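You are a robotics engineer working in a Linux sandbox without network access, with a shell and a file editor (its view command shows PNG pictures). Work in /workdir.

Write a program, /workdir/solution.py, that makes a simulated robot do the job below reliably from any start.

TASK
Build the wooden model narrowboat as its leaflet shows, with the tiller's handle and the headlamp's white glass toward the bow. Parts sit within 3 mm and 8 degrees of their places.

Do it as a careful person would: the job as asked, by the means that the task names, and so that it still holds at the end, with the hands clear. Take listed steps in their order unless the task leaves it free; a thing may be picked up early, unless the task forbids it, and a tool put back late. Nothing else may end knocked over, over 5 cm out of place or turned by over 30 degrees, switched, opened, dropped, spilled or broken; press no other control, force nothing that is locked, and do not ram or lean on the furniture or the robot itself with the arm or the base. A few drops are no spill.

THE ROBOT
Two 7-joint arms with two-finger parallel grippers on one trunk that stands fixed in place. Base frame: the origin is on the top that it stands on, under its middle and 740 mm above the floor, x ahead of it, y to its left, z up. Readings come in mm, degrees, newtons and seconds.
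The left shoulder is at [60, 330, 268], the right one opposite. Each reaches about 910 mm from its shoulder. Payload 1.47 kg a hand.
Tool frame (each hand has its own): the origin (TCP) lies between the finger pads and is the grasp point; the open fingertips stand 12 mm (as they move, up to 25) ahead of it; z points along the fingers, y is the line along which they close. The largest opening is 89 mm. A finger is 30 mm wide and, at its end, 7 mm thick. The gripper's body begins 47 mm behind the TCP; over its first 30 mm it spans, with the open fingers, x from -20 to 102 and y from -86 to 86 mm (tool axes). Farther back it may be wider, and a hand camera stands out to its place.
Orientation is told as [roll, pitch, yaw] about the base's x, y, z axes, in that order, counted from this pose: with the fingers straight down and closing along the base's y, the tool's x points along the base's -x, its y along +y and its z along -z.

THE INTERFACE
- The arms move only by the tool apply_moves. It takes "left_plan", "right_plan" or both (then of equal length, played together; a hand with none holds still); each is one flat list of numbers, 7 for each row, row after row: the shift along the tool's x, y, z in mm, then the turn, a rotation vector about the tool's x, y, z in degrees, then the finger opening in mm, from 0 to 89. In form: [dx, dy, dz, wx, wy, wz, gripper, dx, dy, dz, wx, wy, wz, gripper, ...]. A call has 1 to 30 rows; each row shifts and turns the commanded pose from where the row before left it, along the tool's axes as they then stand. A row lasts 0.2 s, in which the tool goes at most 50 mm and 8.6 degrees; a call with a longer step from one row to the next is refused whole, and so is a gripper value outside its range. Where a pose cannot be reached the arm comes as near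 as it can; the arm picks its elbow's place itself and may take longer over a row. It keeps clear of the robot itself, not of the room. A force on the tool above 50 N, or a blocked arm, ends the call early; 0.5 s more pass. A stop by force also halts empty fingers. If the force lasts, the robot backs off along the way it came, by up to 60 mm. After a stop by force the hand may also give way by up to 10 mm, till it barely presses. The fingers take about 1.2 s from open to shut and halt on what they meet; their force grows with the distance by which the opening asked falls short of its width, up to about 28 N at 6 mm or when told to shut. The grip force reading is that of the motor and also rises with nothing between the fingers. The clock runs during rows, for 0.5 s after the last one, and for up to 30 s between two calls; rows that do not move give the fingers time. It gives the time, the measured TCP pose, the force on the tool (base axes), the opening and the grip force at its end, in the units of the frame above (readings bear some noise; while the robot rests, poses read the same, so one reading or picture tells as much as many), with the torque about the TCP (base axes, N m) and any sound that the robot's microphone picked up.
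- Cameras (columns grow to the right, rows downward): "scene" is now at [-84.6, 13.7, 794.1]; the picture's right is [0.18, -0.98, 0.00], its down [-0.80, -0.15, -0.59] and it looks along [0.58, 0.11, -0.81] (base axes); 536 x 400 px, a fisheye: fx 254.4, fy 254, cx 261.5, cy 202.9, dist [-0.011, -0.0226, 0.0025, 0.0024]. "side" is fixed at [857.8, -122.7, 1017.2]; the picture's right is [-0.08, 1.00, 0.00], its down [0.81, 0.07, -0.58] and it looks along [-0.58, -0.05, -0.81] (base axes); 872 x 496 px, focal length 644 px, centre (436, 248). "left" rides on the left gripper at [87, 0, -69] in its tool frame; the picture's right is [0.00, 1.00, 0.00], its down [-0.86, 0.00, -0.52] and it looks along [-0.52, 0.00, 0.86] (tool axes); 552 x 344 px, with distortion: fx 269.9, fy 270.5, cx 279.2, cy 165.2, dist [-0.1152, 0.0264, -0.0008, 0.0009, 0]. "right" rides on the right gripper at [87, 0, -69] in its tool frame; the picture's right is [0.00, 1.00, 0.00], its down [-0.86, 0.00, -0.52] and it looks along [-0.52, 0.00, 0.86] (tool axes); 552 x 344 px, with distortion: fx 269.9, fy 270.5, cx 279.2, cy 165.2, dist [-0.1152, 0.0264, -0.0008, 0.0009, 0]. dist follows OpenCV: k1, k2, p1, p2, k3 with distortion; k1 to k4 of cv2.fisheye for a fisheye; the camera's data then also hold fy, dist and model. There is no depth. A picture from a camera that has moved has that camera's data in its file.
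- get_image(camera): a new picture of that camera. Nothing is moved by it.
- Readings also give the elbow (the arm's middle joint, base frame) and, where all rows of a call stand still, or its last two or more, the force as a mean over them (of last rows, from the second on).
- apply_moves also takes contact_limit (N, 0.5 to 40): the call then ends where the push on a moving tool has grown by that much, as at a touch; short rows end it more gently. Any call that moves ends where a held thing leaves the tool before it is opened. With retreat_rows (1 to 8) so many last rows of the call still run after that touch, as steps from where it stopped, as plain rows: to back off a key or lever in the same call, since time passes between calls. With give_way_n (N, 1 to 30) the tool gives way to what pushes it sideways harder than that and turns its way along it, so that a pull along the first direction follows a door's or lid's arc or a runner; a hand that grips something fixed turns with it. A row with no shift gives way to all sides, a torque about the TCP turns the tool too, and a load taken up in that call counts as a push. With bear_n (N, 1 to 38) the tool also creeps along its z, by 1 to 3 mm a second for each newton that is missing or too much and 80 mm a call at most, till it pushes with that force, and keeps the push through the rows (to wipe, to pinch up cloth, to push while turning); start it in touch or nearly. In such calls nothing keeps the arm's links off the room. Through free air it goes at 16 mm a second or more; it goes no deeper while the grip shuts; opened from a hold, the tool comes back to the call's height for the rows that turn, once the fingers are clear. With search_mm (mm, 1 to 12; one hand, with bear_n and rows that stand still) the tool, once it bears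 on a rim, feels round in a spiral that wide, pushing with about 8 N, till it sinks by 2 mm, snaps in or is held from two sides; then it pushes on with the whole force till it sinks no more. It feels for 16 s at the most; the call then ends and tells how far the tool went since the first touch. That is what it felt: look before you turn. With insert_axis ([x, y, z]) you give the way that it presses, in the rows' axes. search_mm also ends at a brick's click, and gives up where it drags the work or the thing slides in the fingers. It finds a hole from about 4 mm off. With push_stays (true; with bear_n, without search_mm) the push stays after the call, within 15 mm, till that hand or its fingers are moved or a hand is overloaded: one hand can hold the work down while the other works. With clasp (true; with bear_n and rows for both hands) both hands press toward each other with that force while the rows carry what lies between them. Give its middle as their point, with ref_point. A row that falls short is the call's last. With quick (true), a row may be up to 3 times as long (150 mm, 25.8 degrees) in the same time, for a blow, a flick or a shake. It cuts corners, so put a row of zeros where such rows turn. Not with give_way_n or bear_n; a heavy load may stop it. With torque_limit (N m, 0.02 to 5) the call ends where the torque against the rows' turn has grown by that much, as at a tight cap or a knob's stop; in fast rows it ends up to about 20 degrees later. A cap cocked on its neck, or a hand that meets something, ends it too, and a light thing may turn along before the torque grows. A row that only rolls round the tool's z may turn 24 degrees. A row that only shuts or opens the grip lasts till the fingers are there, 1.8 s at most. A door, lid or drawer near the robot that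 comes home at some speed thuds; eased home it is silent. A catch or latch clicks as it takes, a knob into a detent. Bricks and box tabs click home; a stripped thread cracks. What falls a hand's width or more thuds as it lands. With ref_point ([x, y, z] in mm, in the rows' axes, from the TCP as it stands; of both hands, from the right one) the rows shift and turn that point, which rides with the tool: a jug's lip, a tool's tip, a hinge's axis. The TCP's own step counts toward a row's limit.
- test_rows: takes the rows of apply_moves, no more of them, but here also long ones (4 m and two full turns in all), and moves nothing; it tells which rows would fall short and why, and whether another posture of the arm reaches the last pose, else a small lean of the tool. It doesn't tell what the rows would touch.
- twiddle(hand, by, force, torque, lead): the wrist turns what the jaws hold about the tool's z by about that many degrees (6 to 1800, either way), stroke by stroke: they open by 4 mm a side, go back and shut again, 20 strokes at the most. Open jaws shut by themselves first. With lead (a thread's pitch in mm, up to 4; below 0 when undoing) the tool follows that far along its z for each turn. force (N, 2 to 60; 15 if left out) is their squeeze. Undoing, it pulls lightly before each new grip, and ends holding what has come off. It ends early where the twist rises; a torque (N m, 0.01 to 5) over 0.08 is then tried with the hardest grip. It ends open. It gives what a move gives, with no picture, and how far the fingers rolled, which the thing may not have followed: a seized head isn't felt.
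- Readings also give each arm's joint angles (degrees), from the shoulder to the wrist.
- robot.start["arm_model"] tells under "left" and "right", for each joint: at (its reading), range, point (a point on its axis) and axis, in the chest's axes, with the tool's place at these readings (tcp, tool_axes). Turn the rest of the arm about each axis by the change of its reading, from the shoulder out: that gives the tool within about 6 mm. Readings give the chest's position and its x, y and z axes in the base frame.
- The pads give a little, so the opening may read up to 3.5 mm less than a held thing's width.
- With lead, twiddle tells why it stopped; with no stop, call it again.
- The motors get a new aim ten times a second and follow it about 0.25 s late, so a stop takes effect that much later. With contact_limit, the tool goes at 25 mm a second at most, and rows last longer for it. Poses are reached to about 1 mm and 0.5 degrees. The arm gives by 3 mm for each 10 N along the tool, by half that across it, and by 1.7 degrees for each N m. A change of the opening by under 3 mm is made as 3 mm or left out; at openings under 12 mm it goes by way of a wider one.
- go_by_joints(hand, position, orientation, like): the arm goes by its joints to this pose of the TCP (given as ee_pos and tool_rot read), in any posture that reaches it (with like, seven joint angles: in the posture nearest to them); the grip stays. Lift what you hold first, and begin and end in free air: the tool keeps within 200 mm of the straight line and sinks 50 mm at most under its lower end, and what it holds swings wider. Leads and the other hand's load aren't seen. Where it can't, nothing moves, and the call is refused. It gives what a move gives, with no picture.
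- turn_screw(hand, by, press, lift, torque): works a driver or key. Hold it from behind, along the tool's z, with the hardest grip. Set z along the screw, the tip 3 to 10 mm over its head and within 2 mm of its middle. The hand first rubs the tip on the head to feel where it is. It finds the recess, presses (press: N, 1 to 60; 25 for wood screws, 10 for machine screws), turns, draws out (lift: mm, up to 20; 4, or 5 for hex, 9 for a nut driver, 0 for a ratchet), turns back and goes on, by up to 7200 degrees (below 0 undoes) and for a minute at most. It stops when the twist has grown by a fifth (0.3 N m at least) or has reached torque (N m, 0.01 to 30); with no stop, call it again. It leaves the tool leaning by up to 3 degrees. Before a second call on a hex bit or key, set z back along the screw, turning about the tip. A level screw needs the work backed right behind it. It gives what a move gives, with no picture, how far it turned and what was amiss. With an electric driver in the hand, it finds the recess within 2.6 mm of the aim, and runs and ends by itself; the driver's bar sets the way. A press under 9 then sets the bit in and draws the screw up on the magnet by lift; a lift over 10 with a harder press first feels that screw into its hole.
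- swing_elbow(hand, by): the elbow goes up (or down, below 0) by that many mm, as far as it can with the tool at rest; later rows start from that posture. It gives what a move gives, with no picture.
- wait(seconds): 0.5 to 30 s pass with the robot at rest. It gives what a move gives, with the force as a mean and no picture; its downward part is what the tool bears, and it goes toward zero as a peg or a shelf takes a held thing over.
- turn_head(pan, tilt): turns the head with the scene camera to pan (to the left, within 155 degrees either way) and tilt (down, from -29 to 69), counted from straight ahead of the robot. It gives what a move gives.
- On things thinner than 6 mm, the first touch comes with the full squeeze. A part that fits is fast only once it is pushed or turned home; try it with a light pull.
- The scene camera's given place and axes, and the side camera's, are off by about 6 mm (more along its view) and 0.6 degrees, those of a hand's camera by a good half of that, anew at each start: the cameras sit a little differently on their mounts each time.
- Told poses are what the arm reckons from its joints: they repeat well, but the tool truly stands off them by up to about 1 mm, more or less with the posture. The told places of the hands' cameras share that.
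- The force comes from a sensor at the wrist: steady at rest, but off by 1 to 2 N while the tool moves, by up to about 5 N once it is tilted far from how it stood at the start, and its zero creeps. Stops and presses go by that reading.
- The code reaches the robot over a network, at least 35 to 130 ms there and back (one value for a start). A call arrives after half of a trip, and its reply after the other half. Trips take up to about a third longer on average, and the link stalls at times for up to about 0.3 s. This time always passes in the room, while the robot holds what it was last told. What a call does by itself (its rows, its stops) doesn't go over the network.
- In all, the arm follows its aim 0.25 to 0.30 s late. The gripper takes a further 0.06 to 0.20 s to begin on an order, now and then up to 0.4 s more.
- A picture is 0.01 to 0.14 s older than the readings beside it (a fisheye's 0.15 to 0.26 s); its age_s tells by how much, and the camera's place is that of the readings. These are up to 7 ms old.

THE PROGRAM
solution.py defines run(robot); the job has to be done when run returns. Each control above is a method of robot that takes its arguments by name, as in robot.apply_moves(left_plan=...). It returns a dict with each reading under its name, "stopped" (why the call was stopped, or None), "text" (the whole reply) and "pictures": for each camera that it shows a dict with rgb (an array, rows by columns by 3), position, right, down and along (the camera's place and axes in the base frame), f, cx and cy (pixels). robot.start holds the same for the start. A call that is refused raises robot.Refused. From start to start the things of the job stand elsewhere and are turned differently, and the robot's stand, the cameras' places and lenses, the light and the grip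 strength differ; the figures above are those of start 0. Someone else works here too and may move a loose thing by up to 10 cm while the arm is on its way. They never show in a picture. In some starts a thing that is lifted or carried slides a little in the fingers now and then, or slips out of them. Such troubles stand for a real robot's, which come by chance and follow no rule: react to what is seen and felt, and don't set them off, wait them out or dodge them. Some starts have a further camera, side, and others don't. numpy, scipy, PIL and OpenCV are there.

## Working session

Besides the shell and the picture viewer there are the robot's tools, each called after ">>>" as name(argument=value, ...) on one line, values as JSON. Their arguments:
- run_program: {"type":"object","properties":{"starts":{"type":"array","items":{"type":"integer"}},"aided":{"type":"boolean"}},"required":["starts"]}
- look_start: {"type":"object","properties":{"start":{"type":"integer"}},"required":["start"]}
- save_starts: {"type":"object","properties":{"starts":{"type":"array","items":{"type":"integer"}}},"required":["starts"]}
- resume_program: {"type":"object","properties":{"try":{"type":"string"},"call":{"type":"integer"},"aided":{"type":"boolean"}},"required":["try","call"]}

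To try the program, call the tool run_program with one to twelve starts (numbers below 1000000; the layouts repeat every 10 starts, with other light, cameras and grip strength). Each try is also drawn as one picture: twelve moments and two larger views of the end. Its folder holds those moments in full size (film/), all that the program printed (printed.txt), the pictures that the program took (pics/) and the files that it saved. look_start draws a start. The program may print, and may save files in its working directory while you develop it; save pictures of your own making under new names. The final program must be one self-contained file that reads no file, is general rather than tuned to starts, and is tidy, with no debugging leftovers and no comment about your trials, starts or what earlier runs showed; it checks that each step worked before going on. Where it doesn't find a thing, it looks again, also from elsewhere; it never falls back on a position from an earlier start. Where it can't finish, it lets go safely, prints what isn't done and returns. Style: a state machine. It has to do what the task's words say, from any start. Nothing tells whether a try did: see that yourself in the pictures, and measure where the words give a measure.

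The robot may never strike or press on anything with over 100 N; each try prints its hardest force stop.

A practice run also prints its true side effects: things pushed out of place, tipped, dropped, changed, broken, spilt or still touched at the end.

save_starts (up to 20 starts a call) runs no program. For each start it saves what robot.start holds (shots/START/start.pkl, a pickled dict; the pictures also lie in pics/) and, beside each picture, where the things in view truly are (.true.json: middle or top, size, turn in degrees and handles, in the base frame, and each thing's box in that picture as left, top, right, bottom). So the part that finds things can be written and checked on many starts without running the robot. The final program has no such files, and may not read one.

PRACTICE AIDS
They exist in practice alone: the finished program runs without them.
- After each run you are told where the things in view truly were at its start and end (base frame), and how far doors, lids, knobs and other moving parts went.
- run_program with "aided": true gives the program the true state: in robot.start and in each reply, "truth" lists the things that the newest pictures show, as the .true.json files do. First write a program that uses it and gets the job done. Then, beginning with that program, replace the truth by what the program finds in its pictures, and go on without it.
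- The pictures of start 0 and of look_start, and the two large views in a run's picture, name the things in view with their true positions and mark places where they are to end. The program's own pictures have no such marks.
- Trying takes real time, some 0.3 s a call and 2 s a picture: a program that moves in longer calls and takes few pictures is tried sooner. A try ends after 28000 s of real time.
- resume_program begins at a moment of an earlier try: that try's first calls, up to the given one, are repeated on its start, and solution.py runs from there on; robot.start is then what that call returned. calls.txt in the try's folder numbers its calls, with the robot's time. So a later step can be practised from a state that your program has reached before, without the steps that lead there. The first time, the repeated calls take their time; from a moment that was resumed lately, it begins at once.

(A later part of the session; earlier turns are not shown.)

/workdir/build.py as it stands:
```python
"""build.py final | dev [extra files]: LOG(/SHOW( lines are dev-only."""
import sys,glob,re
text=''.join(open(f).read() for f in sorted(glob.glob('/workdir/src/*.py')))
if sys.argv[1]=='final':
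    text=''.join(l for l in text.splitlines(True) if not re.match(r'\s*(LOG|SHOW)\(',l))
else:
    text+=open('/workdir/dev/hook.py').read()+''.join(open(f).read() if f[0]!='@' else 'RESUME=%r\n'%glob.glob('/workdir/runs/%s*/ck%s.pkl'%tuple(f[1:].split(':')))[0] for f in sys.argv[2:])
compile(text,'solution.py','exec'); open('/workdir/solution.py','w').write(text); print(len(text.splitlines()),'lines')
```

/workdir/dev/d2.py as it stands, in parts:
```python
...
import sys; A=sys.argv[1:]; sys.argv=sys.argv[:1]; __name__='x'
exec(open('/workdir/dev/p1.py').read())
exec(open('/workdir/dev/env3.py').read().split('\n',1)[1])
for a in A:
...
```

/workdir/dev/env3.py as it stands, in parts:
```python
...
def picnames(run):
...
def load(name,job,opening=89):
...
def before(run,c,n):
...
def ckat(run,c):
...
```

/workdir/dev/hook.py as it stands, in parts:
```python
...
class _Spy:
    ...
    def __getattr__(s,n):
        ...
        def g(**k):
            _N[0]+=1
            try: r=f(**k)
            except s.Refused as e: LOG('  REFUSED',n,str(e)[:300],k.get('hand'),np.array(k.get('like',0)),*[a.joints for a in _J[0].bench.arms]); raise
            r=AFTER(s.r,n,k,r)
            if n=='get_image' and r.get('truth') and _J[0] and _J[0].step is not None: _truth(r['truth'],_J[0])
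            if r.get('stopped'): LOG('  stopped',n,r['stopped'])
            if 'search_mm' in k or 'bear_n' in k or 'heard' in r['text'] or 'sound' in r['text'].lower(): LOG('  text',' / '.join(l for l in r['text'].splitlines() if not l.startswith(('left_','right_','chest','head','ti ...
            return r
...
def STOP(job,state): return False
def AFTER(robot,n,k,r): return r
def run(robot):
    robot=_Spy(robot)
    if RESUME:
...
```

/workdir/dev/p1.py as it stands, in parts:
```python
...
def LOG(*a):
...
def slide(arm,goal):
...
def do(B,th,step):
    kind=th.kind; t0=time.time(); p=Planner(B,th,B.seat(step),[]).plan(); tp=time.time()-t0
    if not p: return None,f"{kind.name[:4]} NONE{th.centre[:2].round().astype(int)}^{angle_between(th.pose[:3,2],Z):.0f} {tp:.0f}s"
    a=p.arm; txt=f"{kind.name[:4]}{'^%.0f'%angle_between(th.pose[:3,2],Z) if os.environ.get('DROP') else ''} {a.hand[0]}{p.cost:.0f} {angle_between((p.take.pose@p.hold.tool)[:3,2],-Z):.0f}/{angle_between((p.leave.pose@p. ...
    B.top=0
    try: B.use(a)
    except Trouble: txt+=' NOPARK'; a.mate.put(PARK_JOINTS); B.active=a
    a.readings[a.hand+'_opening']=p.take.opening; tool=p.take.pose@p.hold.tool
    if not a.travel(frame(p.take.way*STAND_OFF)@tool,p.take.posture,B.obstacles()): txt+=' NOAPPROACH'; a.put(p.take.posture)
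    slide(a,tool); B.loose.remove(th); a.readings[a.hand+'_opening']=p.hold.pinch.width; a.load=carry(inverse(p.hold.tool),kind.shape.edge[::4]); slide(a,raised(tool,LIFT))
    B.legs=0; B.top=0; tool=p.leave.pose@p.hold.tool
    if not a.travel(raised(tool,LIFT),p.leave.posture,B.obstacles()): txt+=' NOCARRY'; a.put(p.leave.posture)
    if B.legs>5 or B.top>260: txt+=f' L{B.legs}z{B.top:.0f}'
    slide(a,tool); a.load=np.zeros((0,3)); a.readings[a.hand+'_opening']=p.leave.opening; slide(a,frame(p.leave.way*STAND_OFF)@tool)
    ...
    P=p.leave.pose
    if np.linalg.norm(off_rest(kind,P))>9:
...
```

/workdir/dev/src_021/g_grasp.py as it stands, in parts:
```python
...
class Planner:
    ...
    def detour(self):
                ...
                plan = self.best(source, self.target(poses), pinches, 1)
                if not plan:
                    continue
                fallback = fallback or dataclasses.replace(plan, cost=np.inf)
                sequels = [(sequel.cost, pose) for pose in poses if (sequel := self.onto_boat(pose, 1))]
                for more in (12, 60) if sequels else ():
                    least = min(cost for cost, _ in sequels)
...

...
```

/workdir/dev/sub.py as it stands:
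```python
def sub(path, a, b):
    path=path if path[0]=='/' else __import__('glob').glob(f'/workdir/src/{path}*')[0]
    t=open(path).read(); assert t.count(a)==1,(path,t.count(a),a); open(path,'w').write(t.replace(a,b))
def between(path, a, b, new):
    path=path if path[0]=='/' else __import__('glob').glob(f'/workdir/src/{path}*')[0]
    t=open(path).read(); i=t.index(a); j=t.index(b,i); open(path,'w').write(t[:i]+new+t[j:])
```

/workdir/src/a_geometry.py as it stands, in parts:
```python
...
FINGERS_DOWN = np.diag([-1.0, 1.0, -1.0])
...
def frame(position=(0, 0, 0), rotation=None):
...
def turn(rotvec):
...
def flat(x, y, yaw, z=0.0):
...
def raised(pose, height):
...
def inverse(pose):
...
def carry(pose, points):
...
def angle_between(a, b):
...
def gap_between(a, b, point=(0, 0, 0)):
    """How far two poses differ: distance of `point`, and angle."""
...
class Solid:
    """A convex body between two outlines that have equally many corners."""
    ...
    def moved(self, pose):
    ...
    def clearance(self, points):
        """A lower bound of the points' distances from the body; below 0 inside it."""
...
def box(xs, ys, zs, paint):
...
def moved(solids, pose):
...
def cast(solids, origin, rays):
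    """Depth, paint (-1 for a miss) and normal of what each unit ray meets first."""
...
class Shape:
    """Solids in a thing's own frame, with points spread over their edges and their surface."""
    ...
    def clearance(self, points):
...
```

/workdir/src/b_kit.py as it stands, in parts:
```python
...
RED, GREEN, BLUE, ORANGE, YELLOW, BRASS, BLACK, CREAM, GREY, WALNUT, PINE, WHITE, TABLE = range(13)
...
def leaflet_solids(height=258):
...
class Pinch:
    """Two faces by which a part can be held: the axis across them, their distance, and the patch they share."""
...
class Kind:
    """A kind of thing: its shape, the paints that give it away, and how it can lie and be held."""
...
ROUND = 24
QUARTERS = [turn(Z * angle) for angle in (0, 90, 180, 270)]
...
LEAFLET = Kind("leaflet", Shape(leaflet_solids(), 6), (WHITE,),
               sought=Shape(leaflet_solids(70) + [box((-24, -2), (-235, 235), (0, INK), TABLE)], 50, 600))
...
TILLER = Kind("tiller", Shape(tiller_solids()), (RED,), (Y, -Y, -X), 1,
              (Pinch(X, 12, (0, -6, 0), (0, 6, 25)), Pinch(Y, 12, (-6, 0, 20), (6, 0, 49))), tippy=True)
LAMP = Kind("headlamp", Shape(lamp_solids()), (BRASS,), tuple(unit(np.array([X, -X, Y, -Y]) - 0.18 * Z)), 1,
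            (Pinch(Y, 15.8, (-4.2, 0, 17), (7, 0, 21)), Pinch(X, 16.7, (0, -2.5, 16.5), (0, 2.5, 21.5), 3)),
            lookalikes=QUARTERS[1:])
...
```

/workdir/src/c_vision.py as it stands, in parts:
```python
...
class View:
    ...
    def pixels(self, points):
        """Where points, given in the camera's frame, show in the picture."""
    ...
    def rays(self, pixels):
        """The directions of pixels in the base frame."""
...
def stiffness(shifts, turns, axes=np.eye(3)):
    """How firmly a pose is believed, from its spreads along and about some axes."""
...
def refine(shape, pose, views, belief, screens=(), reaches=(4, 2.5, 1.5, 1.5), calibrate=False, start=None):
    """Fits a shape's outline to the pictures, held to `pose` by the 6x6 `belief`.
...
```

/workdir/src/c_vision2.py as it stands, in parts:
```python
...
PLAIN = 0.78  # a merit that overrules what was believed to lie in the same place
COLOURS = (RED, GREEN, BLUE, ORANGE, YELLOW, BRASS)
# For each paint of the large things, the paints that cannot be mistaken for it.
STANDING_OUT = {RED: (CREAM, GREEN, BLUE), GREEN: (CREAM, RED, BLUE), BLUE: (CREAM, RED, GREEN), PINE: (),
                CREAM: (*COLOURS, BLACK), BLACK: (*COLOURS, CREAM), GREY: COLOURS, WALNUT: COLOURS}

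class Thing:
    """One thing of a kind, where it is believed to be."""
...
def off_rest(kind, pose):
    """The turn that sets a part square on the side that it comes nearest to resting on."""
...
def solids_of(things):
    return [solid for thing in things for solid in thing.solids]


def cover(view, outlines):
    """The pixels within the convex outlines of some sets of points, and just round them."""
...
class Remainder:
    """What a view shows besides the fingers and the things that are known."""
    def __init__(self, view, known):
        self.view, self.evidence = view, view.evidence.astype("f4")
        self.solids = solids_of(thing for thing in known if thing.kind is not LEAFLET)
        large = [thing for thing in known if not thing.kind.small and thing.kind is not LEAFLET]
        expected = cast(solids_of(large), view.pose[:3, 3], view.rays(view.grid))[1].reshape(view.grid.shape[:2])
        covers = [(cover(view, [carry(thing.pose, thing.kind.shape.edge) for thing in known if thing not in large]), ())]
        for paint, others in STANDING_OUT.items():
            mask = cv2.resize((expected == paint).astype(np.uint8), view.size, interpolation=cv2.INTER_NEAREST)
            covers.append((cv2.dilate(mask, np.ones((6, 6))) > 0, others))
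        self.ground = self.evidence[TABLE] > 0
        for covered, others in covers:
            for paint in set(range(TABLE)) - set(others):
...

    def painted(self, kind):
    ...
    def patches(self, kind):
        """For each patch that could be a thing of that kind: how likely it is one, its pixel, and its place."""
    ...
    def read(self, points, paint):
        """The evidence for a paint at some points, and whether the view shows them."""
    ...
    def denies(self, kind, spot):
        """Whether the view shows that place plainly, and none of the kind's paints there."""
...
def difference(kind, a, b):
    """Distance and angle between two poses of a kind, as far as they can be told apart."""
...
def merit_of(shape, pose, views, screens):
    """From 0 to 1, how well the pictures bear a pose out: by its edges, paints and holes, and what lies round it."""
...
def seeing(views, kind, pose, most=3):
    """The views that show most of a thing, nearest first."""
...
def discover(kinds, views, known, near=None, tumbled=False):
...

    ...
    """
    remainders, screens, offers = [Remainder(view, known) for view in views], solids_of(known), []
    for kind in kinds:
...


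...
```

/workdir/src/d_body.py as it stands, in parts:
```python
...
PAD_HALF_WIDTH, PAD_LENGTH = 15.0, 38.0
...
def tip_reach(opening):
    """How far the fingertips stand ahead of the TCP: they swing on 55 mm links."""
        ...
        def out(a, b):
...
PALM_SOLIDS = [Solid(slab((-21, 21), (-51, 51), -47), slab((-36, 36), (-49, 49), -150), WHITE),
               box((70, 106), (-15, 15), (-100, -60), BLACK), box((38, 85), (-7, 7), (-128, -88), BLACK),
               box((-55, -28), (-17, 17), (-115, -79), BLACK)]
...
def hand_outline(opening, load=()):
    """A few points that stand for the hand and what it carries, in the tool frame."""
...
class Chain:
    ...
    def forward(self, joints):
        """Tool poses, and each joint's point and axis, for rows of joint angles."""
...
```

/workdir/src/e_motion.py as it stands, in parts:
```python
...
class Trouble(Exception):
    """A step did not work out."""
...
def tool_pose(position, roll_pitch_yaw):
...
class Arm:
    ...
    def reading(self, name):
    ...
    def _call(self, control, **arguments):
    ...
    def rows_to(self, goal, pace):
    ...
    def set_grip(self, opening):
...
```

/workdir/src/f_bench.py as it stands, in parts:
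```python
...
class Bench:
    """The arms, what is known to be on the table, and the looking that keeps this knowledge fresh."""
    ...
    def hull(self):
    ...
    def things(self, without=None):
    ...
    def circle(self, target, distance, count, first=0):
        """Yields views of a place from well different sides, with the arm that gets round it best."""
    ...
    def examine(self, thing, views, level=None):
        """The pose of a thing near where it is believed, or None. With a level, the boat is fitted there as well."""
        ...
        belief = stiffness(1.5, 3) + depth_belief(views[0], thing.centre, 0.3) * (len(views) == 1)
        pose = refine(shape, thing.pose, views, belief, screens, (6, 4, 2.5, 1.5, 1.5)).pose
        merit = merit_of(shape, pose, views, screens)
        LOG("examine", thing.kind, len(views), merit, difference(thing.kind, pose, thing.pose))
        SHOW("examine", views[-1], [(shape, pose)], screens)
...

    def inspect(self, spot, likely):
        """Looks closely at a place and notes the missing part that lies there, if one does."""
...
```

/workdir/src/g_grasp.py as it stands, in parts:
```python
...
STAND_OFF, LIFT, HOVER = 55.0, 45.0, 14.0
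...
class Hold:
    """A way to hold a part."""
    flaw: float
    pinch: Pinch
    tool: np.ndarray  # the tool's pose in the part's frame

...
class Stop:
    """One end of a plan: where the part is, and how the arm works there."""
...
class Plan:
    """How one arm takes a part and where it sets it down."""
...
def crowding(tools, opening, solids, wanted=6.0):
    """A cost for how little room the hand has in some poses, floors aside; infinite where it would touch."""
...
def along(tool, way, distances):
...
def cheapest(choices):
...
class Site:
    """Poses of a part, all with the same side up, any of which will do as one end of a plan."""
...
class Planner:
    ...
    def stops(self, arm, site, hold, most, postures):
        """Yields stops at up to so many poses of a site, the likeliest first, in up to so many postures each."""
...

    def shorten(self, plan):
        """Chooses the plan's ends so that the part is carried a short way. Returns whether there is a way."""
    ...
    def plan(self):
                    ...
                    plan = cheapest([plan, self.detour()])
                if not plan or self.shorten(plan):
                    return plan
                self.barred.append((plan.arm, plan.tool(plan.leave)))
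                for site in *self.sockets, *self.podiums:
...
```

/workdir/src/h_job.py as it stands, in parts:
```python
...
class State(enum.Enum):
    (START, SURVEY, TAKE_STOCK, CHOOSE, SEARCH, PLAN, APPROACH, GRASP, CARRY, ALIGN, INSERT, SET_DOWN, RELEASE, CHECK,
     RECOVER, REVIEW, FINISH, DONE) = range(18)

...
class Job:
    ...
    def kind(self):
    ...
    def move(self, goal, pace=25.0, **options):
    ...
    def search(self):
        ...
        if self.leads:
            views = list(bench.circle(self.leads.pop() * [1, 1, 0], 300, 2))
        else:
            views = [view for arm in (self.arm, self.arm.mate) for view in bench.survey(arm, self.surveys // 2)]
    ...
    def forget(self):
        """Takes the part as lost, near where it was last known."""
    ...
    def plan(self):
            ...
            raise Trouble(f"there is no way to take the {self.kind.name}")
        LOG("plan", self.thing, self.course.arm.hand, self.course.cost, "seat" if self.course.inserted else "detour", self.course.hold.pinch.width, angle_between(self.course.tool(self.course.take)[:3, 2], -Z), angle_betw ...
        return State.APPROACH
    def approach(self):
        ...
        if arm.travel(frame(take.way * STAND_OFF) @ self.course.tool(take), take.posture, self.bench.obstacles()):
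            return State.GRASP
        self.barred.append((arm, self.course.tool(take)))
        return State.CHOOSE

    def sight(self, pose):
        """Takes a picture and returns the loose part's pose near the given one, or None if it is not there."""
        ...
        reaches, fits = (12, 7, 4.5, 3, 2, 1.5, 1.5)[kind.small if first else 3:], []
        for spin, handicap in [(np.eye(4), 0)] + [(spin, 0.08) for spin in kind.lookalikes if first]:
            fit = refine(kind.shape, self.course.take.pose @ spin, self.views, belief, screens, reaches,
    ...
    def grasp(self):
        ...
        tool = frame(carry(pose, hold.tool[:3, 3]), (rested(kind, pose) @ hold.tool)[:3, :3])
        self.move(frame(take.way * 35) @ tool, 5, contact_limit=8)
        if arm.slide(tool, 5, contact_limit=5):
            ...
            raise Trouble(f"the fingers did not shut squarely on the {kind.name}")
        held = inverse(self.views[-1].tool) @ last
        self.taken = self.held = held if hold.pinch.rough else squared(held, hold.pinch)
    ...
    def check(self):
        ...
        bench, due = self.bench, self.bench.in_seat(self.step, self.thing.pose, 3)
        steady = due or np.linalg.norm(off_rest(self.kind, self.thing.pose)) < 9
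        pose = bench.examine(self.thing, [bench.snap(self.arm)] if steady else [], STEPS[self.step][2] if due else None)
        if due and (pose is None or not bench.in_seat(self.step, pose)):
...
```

```bash
cd /workdir && python - <<'E'
exec(open('/workdir/dev/sub.py').read())
sub('g_grasp','''    def shorten(self, plan):''','''    def drag(self):
        """A plan to draw a part that cannot be gripped toward the open, under the shut fingertips; or None."""
        shape, length = self.kind.shape, 24 if self.kind.folds == ROUND else 40  # a round part soon rolls out
        skin, centre = carry(self.pose, shape.skin), carry(self.pose, shape.centre)
        top = skin[np.argmax(skin[:, 2] - 0.35 * np.linalg.norm((skin - centre)[:, :2], axis=1))]

        def openness(shift):
            gaps = clearance(self.solids, skin + np.linspace(0 * Z, shift, 5)[:, None], 40, -np.inf)
            return gaps[-1].mean() - 100 * (gaps.min() < min(gaps[0].min(), 1.5) - 1)

        shifts = [carry(turn(Z * heading), X * length) for heading in range(0, 360, 20)]
        for shift, lean in itertools.product(sorted(shifts, key=openness)[:-4:-1], (0, 15, -15, 30, -30, 45)):
            def judge(pose, _, hold):
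                path = along(pose @ hold.tool, shift, (0, 0.5, 1))
                path = [raised(path[0], STAND_OFF), *path, raised(path[-1], STAND_OFF)]
                cost = crowding(path, 0, self.solids, 4)
                return (Stop(cost, pose, 0, Z), path) if cost < np.inf else None

            site, plans = Site(shape, [self.pose], judge), []
            for arm, heading in itertools.product(self.bench.arms, range(0, 360, 30)):
                tip = flat(*top[:2], heading, top[2]) @ tool_pose((0, 0, 0), (0, lean, 0))
                tool = tip @ frame((np.sign(lean) * PAD_HALF_WIDTH, 0, -tip_reach(0)))
                hold = Hold(0, None, inverse(self.pose) @ tool)
                plans += [Plan(stop.cost, arm, hold, stop, dataclasses.replace(stop, pose=frame(shift) @ self.pose), False)
                          for stop in self.stops(arm, site, hold, 1, 1)]
            if plans:
                return cheapest(plans)
        return None

    def shorten(self, plan):''')
sub('g_grasp','''                if not plan or self.shorten(plan):
                    return plan
''','''                if not plan:
                    return self.drag()
                if self.shorten(plan):
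                    return plan
''')
sub('g_grasp','''    pinch: Pinch
    tool: np.ndarray  # the tool's''','''    pinch: Pinch  # None for pressing on it with shut fingers
    tool: np.ndarray  # the tool's''')
sub('h_job','''    (START, SURVEY, TAKE_STOCK, CHOOSE, SEARCH, PLAN, APPROACH, GRASP, CARRY, ALIGN, INSERT, SET_DOWN, RELEASE, CHECK,
     RECOVER, REVIEW, FINISH, DONE) = range(18)''','''    (START, SURVEY, TAKE_STOCK, CHOOSE, SEARCH, PLAN, APPROACH, DRAG, GRASP, CARRY, ALIGN, INSERT, SET_DOWN, RELEASE,
     CHECK, RECOVER, REVIEW, FINISH, DONE) = range(19)''')
sub('h_job','self.course.hold.pinch.width, angle_between','self.course.hold.pinch.width if self.course.hold.pinch else "DRAG", angle_between')
sub('h_job','''            return State.GRASP
        self.barred.append((arm, self.course.tool(take)))
        return State.CHOOSE
''','''            return State.GRASP if self.course.hold.pinch else State.DRAG
        self.barred.append((arm, self.course.tool(take)))
        return State.CHOOSE

    def drag(self):
        arm, tool = self.arm, self.course.tool(self.course.take)
        self.barred.append((arm, tool))
        self.move(raised(tool, 12), 5, contact_limit=6)
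        if arm.slide(raised(tool, -8), 1.5, contact_limit=3):
            arm.slide(raised(arm.aim, -1.5))
            arm.slide(self.course.leave.pose @ inverse(self.course.take.pose) @ arm.aim, 3, contact_limit=12)
        self.move(raised(arm.pose, STAND_OFF), 8)
        self.forget()
        return State.CHOOSE
''')
between('h_job','''        self.move(frame(take.way * 35) @ tool, 5, contact_limit=8)''','''        held = inverse(self.views[-1].tool) @ last''','''        self.barred.append((arm, self.course.tool(take)))  # till it has worked
        self.move(frame(take.way * 35) @ tool, 5, contact_limit=8)
        if arm.slide(tool, 5, contact_limit=5):
            LOG("touched", gap_between(arm.pose, tool))
            if gap_between(arm.pose, tool)[0] > 3.5:
                raise Trouble(f"the fingers met something at the {kind.name}")
            arm.slide(frame(take.way) @ arm.pose)
        last = self.sight(pose)
        if last is None or difference(kind, last, pose)[0] > 3.5:
            raise Trouble(f"the {kind.name} is not seen between the fingers")
        arm.set_grip(0)
        LOG("shut", arm.opening, hold.pinch.width, arm.reading("contact_force"))
        if not (arm.opening > 4 if hold.pinch.rough else -3.5 < arm.opening - hold.pinch.width < 2.5):
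            raise Trouble(f"the fingers did not shut squarely on the {kind.name}")
        self.barred.pop()
''')
sub('h_job','''        steady = due or np.linalg.norm(off_rest(self.kind, self.thing.pose)) < 9
''','''        steady = due or (not self.returns and np.linalg.norm(off_rest(self.kind, self.thing.pose)) < 9)
''')
sub('h_job','''            views = list(bench.circle(self.leads.pop() * [1, 1, 0], 300, 2))
''','''            spot = self.leads.pop() * [1, 1, 0]
            views = list(bench.circle(spot, 300, 2))
            bench.confirm(views, spot)
''')
sub('f_bench','''    def inspect(self, spot, likely):''','''    def confirm(self, views, spot):
        """Corrects or drops the records of the large parts near a place: a falling part may have hit them."""
        for thing in list(self.loose):
            if not thing.kind.small and np.linalg.norm(thing.centre - spot) < thing.kind.shape.radius + 100:
                pose = self.examine(thing, seeing(views, thing.kind, thing.pose))
                self.loose.remove(thing)
                self.loose += [] if pose is None else [Thing(thing.kind, pose)]

    def inspect(self, spot, likely):''')
sub('/workdir/dev/p1.py','''    a=p.arm; txt=''','''    if p.hold.pinch is None:
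        B.loose.remove(th); d=(p.leave.pose-p.take.pose)[:3,3]*(.5 if kind.folds==ROUND else .9); th=Thing(kind,frame(d)@th.pose); B.loose.append(th)
        return th,f"DRAG {p.arm.hand[0]}{p.cost:.0f} {angle_between(p.tool(p.take)[:3,2],-Z):.0f} {(d@B.hull.pose[:3,:3]).round()[:2]} low{carry(p.tool(p.take),hand_outline(0))[:,2].min():.1f} {tp:.0f}s"
    a=p.arm; txt=''')
E
python dev/d2.py 023_start79:780:chim 023_start79:1052:can 023_start79:1712:till & python dev/d2.py 023_start78:1414:bow 023_start77:482:roof; wait
```

```text
023_start78:1414:bow bow board [335.04  46.35  24.33] hull [164.94  57.08  24.21] axis [ 0.8  -0.54 -0.25]
   DRAG r5 0 [ 31. -18.] low40.0 4s|DRAG r5 0 [35.  6.] low40.0 4s|DRAG l5 0 [31. 18.] low40.0 4s|bow  l107 35/76
023_start79:780:chim chimney [264.06 144.74   7.47] hull [-163.69   57.88    7.68] axis [ 1. -0. -0.]
   DRAG r5 0 [-0. 12.] low13.6 7s|chim r174 30/30 DET[346 300] 5+2s|chim r58 0/90 L5z505 7+5s
023_start77:482:roof roof [303.87  30.39   7.8 ] hull [-8.27 79.23  7.06] axis [ 0.01 -0.01 -1.  ]
   DRAG r5 0 [35.  8.] low16.3 4s|roof r180 60/73 DET[360 339] 5+1sT|roof l33 0/0
023_start79:1052:can water can [37.04 35.72 10.47] hull [ -56.28 -167.16   10.87] axis [ 0.01  1.   -0.  ]
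   wate NONE[37 36]^90 6s
023_start79:1712:till tiller [ 70.95 260.76  17.72] hull [-280.73 -134.81   17.89] axis [-0.24 -0.97 -0.  ]
   till NONE[ 71 261]^90 10s
```

```bash
cd /workdir && W=120 X=stock dev/lg3.sh 023_start77 1300 2300 | grep -iE "till|inspect" | head -24
```

```text
c1301 inspect [-15 58 12] vent 3 vent@[-15 59 8.2]t57m0.7
c1328 inspect [-15 58 12] vent 3 vent@[-15 58 7.6]t60m0.8
c1355 inspect [-15 58 12] vent 3 vent@[-15 59 8.0]t59m0.7
c1389 inspect [-14 58 12] vent 3 vent@[-14 58 7.6]t59m0.7
c1438 inspect [253 -64 24] ring 3 None
c1449 inspect [239 20 97] ring 3 ring@[244 14 93]t9m0.7
c1476 plan tiller@[389 -259 6.3]t90m0.7 right 107 detour 12 0.0 0.0
c1499 plan tiller@[449 -345 7.8]t90m0.0 left 78 seat 12 60 29
c1530 DROP tiller CARRY [365 -155 130] hull [173 156 129] 0.0
c1537 true-lost tiller [405 -58 6.0] hull [73 188 5.3] tilt 90 yaw 176
c1556 inspect [417 -53 12] tiller 3 tiller@[405 -59 6.0]t90m0.6
c1556 stock (tiller@[405 -59 6.0]t90m0.6) missing ()
c1556 plan tiller@[405 -59 6.0]t90m0.6 right 173 detour 58 0.0 0.0
c1573 TROUBLE fingers met something at tiller
c1596 inspect [417 -52 12] tiller 3 tiller@[404 -57 6.6]t89m0.7
c1596 stock (tiller@[404 -57 6.6]t89m0.7) missing ()
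c1596 plan tiller@[404 -57 6.6]t89m0.7 right 175 detour 50 15 15
c1616 true-lost tiller [420 -81 6.0] hull [95 205 5.3] tilt 90 yaw -156
c1633 inspect [424 -63 12] tiller 3 tiller@[419 -80 6.5]t89m0.7
c1633 stock (tiller@[419 -80 6.5]t89m0.7) missing ()
c1633 plan tiller@[419 -80 6.5]t89m0.7 right 172 detour 52 15 15
c1645 TROUBLE fingers did not shut squarely on tiller
c1651 true-lost tiller [427 -95 6.0] hull [109 213 5.3] tilt 90 yaw -171
c1654 stock () missing (tiller)
```

```bash
cd /workdir && N=2 V=1 PAD=60 SC=5 python dev/rp.py 023_start77:1654:tiller:427,-95
```

```text
023_start77:1654:tiller:427,-95 []
None
```

View /workdir/v/a.png

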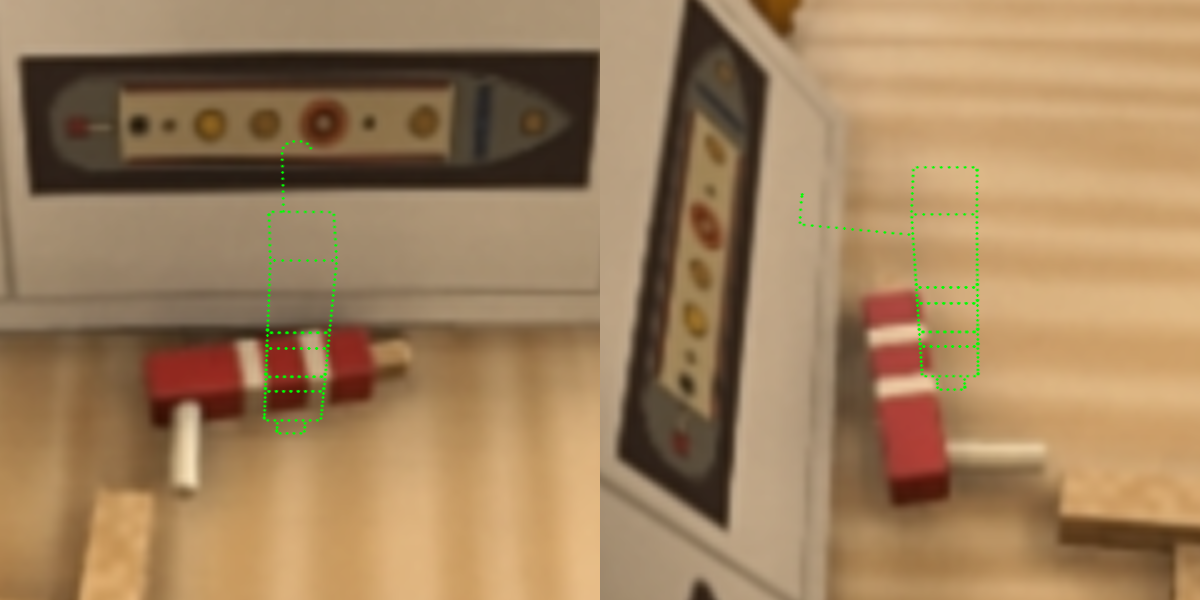

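```bash
cd /workdir && python - <<'E'
exec(open('/workdir/dev/sub.py').read())
sub('c_vision2','''        self.ground = self.evidence[TABLE] > 0
''','''        margins = [carry(thing.pose, leaflet_solids(18)[0].corners) for thing in known if thing.kind is LEAFLET]
        self.ground = (self.evidence[TABLE] > 0) | cover(view, [(margin[:2] + np.linspace(0, 1, 12)[:, None, None] * 0) for margin in ()] or margins)
''')
sub('c_vision2','''cover(view, [(margin[:2] + np.linspace(0, 1, 12)[:, None, None] * 0) for margin in ()] or margins)''','''cover(view, margins)''')
sub('c_vision2','''        margins = [carry(thing.pose, leaflet_solids(18)[0].corners) for thing in known if thing.kind is LEAFLET]
''','''        margins = [carry(thing.pose, LEAFLET_MARGIN + Y * y)
                   for thing in known if thing.kind is LEAFLET for y in range(-210, 210, 35)]
''')
sub('c_vision2','''COLOURS = (RED''','''LEAFLET_MARGIN = np.array([(-2, 0, 0), (-2, 35, 0), (10, 0, 20), (10, 35, 20)])  # a piece of its unprinted foot
COLOURS = (RED''')
E
N=2 V=0 PAD=60 SC=5 python dev/rp.py 023_start77:1654:tiller:427,-95; grep -n "true-lost" runs/023_start7*/log.txt | wc -l;  for s in 72 77 78 79; do grep -E "stock \(\) missing" runs/023_start$s/log.txt | awk '{printf "%s%s%s ",$2,$6,$7}' | cut -c1-400; echo; done
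```

```text
023_start77:1654:tiller:427,-95 []
None
66
c1027(tiller) c1079(tiller) c1127(tiller) c1290(tiller) c1331(tiller) c1380(tiller) 

c1654(tiller) c1694(tiller) c1738(tiller) c1820(tiller) c1862(tiller) c1903(tiller) c1932(tillerbow c1978(tillerbow c2016(tillerbow c2090(tillerbow c2125(tillerbow c2170(tillerbow 


c1010(watercan) c1098(watercan) 
```

```bash
cd /workdir && cat > /tmp/t.py <<'E'
exec(open('/workdir/dev/env3.py').read())
J=ckat('023_start77',1654); B=J.bench; V=[load(n,J) for n in before('023_start77',1654,2)]; known=B.things(); R=[Remainder(v,known) for v in V]; ims=[]
print(known[0].kind.name,[(t.kind.name,t.centre.round()) for t in B.loose],B.fixtures[LEAFLET].pose[:3,3])
for r in R:
    print([(round(f,2),s.round(),[o.denies(TILLER,s) for o in R]) for f,_,s in r.patches(TILLER)])
    c=r.view.pixels(carry(inverse(r.view.pose),[427,-95,6])).astype(int); m=np.dstack([r.painted(TILLER)*255,r.ground*120,(r.evidence[RED]>0.6)*255]).astype('u1')
    ims.append(cv2.resize(m[c[1]-60:c[1]+60,c[0]-60:c[0]+60],None,fx=4,fy=4,interpolation=0)[::-1,::-1])
cv2.imwrite('v/a.png',np.hstack(ims))
E
python /tmp/t.py
```

```text
hull [('headlamp', array([ 476., -215.,   19.])), ('bow board', array([ 229., -442.,   32.])), ('vent', array([-15.,  59.,   8.]))] [438.15  35.45  -0.27]
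[]
[]
```

View /workdir/v/a.png

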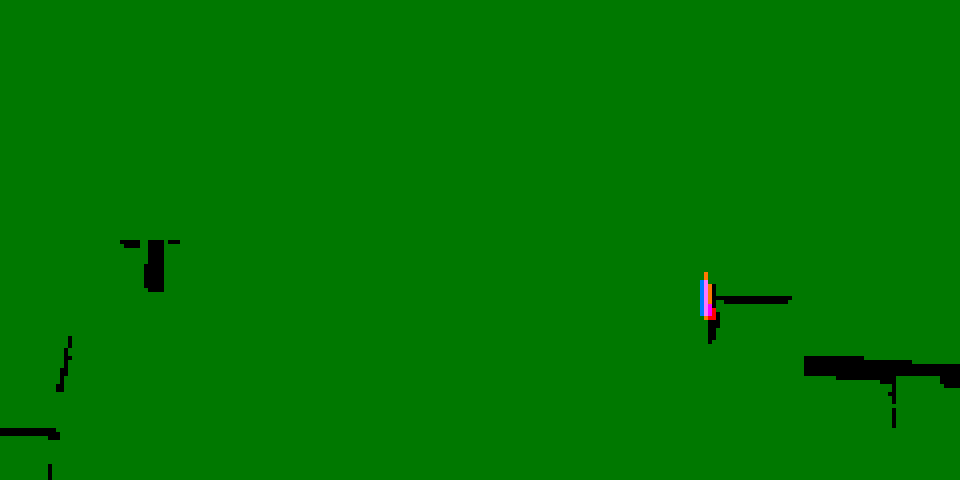

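```bash
cd /workdir && python - <<'E'
exec(open('/workdir/dev/sub.py').read())
between('c_vision2','        large = [thing for thing in known','        for paint, others in STANDING_OUT','''        large = [solid for thing in known if not thing.kind.small for solid in thing.solids]
        large += [LEAFLET_MARGIN.moved(thing.pose) for thing in known if thing.kind is LEAFLET]
        expected = cast(large, view.pose[:3, 3], view.rays(view.grid))[1].reshape(view.grid.shape[:2])
        small = [carry(thing.pose, thing.kind.shape.edge) for thing in known if thing.kind.small]
        covers = [(cover(view, small), ())]
''')
between('c_vision2','        margins = [carry','        for covered, others in covers','''        self.ground = self.evidence[TABLE] > 0
''')
between('c_vision2','LEAFLET_MARGIN = ','COLOURS = (RED','''LEAFLET_MARGIN = Solid(*(box((x - 1, x + 1), (-210, 210), (z, z + 1), GREY).low for x, z in ((-1, 0), (10, 24))), GREY)
''')
sub('c_vision2','''GREY: COLOURS, WALNUT: COLOURS}''','''GREY: COLOURS, WALNUT: COLOURS, WHITE: ()}''')
E
python /tmp/t.py;  N=2 V=0 PAD=60 SC=5 python dev/rp.py 023_start77:1654:tiller:427,-95
```

```text
hull [('headlamp', array([ 476., -215.,   19.])), ('bow board', array([ 229., -442.,   32.])), ('vent', array([-15.,  59.,   8.]))] [438.15  35.45  -0.27]
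[(np.float64(0.62), array([437., -87.,  12.]), [np.False_, np.False_])]
[(np.float64(0.62), array([437., -85.,  12.]), [np.False_, np.False_])]
023_start77:1654:tiller:427,-95 [(np.float64(0.62), array([437., -87.,  12.]))]
(array([448.22, -91.01,   6.88]), np.float64(90.08670567846222), np.float64(0.6911167454400432))
```

```bash
cd /workdir && N=2 V=1 PAD=40 SC=5 python dev/rp.py 023_start77:1654:tiller:427,-95
```

```text
023_start77:1654:tiller:427,-95 [(np.float64(0.62), array([437., -87.,  12.]))]
   tiller from z6 t90 -> [426.7 -94.4   6.1] t90 y-171 m0.63
   tiller from z6 t90 -> [448.2 -91.    6.9] t90 y9 m0.69
   tiller* from z10 t89 -> [448.2 -91.    7. ] t90 y9 m0.69
   tiller* from z19 t88 -> [437.  -92.8  17.1] t90 y-172 m0.53
   tiller* from z18 t90 -> [434.1 -92.7  17.2] t95 y-179 m0.60
   tiller* from z17 t88 -> [448.6 -90.9   7.6] t90 y9 m0.66
(array([448.22, -91.01,   6.88]), np.float64(90.08670567846222), np.float64(0.6911167454400432))
```

View /workdir/v/a.png

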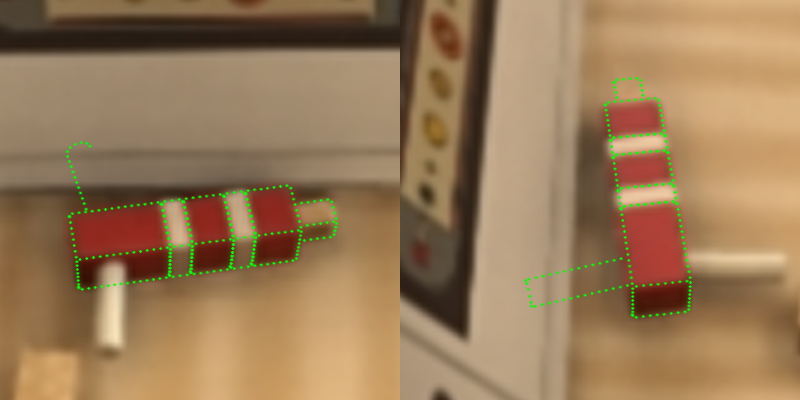

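```bash
cd /workdir && python - <<'E'
exec(open('/workdir/dev/sub.py').read())
sub('c_vision2','''    return [solid for thing in things for solid in thing.solids]
''','''    """The solids of the things that can hide a part; none is sought behind the leaflet."""
    return [solid for thing in things if thing.kind is not LEAFLET for solid in thing.solids]
''')
sub('c_vision2','solids_of(thing for thing in known if thing.kind is not LEAFLET)','solids_of(known)')
E
N=2 V=0 PAD=40 SC=5 python dev/rp.py 023_start77:1654:tiller:427,-95
cat > dev/q10.py <<'E'
exec(open('/workdir/dev/env3.py').read())
for run in sys.argv[1:]:
    J=ckat(run,99999); B=J.bench; V=[load(n,J) for n in picnames(run)[-7:]]
    for th in B.built:
        if th.kind in (TILLER,LAMP):
            scr=solids_of(B.things(th)); W=seeing(V[1:],th.kind,th.pose); out=[]
            for w in [W]+[[x] for x in W]:
                out.append(' '.join('%.2f'%merit_of(th.kind.shape,refine(th.kind.shape,th.pose@s,w,stiffness(1.5,3),scr,(6,4,2.5,1.5,1.5)).pose,w,scr) for s in QUARTERS))
            print(run,th.kind.name[:4],' | '.join(out))
E
python dev/q10.py 020_start43 020_start51 020_start52 021_start60 021_start64 021_start66
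```

```text
023_start77:1654:tiller:427,-95 [(np.float64(0.62), array([437., -87.,  12.]))]
(array([426.79, -94.44,   5.94]), np.float64(89.73196250950322), np.float64(0.6789089553075849))
020_start43 till 0.73 0.48 0.52 0.49 | 0.75 0.57 0.54 0.50 | 0.75 0.48 0.56 0.55 | 0.86 0.27 0.29 0.34
020_start43 head 0.88 0.53 0.52 0.57 | 0.85 0.48 0.69 0.45 | 0.94 0.60 0.61 0.71 | 0.91 0.72 0.51 0.69
020_start51 till 0.33 0.25 0.27 0.26 | 0.71 0.44 0.52 0.49 | 0.67 0.51 0.52 0.54 | 0.00 0.00 0.00 0.00
020_start51 head 0.44 0.29 0.26 0.32 | 0.94 0.51 0.61 0.56 | 0.93 0.84 0.59 0.60 | 0.00 0.00 0.00 0.00
020_start52 till 0.70 0.45 0.52 0.44 | 0.72 0.53 0.57 0.48 | 0.71 0.49 0.53 0.53 | 0.96 0.32 0.37 0.30
020_start52 head 0.55 0.40 0.35 0.41 | 0.60 0.46 0.56 0.42 | 0.57 0.70 0.33 0.41 | 0.53 0.35 0.30 0.49
021_start60 till 0.65 0.45 0.47 0.46 | 0.73 0.48 0.58 0.54 | 0.59 0.52 0.51 0.46 | 0.68 0.29 0.36 0.31
021_start60 head 0.83 0.59 0.55 0.55 | 0.72 0.52 0.61 0.45 | 0.90 0.66 0.62 0.50 | 0.89 0.52 0.60 0.86
021_start64 till 0.51 0.37 0.40 0.38 | 0.67 0.44 0.50 0.33 | 0.47 0.40 0.41 0.40 | 0.52 0.27 0.31 0.26
021_start64 head 0.81 0.60 0.52 0.60 | 0.71 0.41 0.52 0.55 | 0.91 0.81 0.44 0.61 | 0.78 0.80 0.48 0.73
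021_start66 till 0.70 0.46 0.51 0.47 | 0.72 0.49 0.55 0.58 | 0.68 0.53 0.54 0.47 | 0.98 0.26 0.29 0.37
021_start66 head 0.64 0.47 0.45 0.46 | 0.62 0.48 0.61 0.41 | 0.57 0.61 0.44 0.44 | 0.80 0.60 0.61 0.74
```

```bash
cd /workdir && python - <<'E'
exec(open('/workdir/dev/sub.py').read())
sub('b_kit','''Pinch(Y, 12, (-6, 0, 20), (6, 0, 49))), tippy=True)''','''Pinch(Y, 12, (-6, 0, 20), (6, 0, 49))), tippy=True,
              lookalikes=QUARTERS[1:])''')
sub('h_job','for spin in kind.lookalikes if first]','for spin in kind.lookalikes if first and not kind.small]')
between('f_bench','        pose = refine(shape, thing.pose, views, belief, screens, (6','        LOG("examine"','''        guesses = [thing.pose] + [thing.pose @ spin for spin in thing.kind.lookalikes if len(views) > 2]
        poses = [refine(shape, guess, views, belief, screens, (6, 4, 2.5, 1.5, 1.5)).pose for guess in guesses]
        merit, pose = max(((merit_of(shape, pose, views, screens) - 0.05 * (pose is not poses[0]), pose)
                           for pose in poses), key=lambda pair: pair[0])
''')
sub('/workdir/dev/hook.py','try: r=f(**k)','try: r=BEFORE(s.r,n,k) or f(**k)')
sub('/workdir/dev/hook.py','def AFTER(robot,n,k,r): return r\n','def AFTER(robot,n,k,r): return r\ndef BEFORE(robot,n,k): return None\n')
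E
cat > dev/s2.py <<'E'
# practice only: lets the held part go while it is lifted or carried, to try the recovery
_R=np.random.default_rng(int(time.time()*1000)%100000); _DROPS=collections.Counter(); _MODE={}
SHARE=0.7
def STOP(job,state): return time.time()-_T0>4800
def BEFORE(robot,n,k):
    j=_J[0]
    if j is None or j.held is None or n not in ('go_by_joints','apply_moves') or _DROPS[j.step]: return None
    st=_J[1].name; key=id(j.course),j.step,j.attempts[j.step]
    if key not in _MODE: _MODE[key]=_R.choice(['lift','first','later','align'],p=[.25,.5,.12,.13]) if _R.random()<SHARE else 'none'
    m=_MODE[key]; arm=j.arm; h=arm.hand; w=min(89,arm.opening+16); rows=np.reshape(k.get(h+'_plan',[]),(-1,7))
    if (m,st) in (('lift','GRASP'),('align','ALIGN')) and len(rows)>2 and rows[0,6]==0 and 'contact_limit' not in k:
        rows=rows.copy(); rows[_R.integers(len(rows)//2,len(rows)):,6]=w; r=robot.apply_moves(**{h+'_plan':rows.ravel().tolist()})
    elif st=='CARRY' and n=='go_by_joints' and (m=='first' or (m=='later' and _R.random()<0.4)):
        q=arm.joints; d=np.array(k['like'])-q; f=_R.uniform(0.05,0.9); sec=max(abs(d).max()/35,1.2); T,U=arm.chain.forward([q+f*d,q+min(f+0.6/sec,1)*d])[0]
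        arm._call(robot.go_by_joints,hand=h,position=T[:3,3].tolist(),orientation=Rotation.from_matrix(T[:3,:3]@FINGERS_DOWN).as_euler('xyz',degrees=True).tolist(),like=(q+f*d).tolist())
        arm.aim=T; rows=np.array(arm.rows_to(U,max(np.linalg.norm((U-T)[:3,3])/2.9,1))); rows[1:,6]=w; rows[-1,6]=w; r=robot.apply_moves(**{h+'_plan':rows.ravel().tolist()}); _N[0]+=1
    else: return None
    _DROPS[j.step]+=1; robot.apply_moves(**{h+'_plan':[0,0,0,0,0,0,w]}); r=dict(robot.apply_moves(**{h+'_plan':[0,0,0,0,0,0,0.]})); _N[0]+=2; P=np.array(r[h+'_ee_pos'])
    LOG('  DROP',j.kind,m,P,'hull',carry(inverse(j.bench.hull.pose),P),r[h+'_opening']); r['stopped']='the held thing left the tool (practice)'
    return r
E
python build.py dev dev/s2.py
```

```text
2682 lines
```

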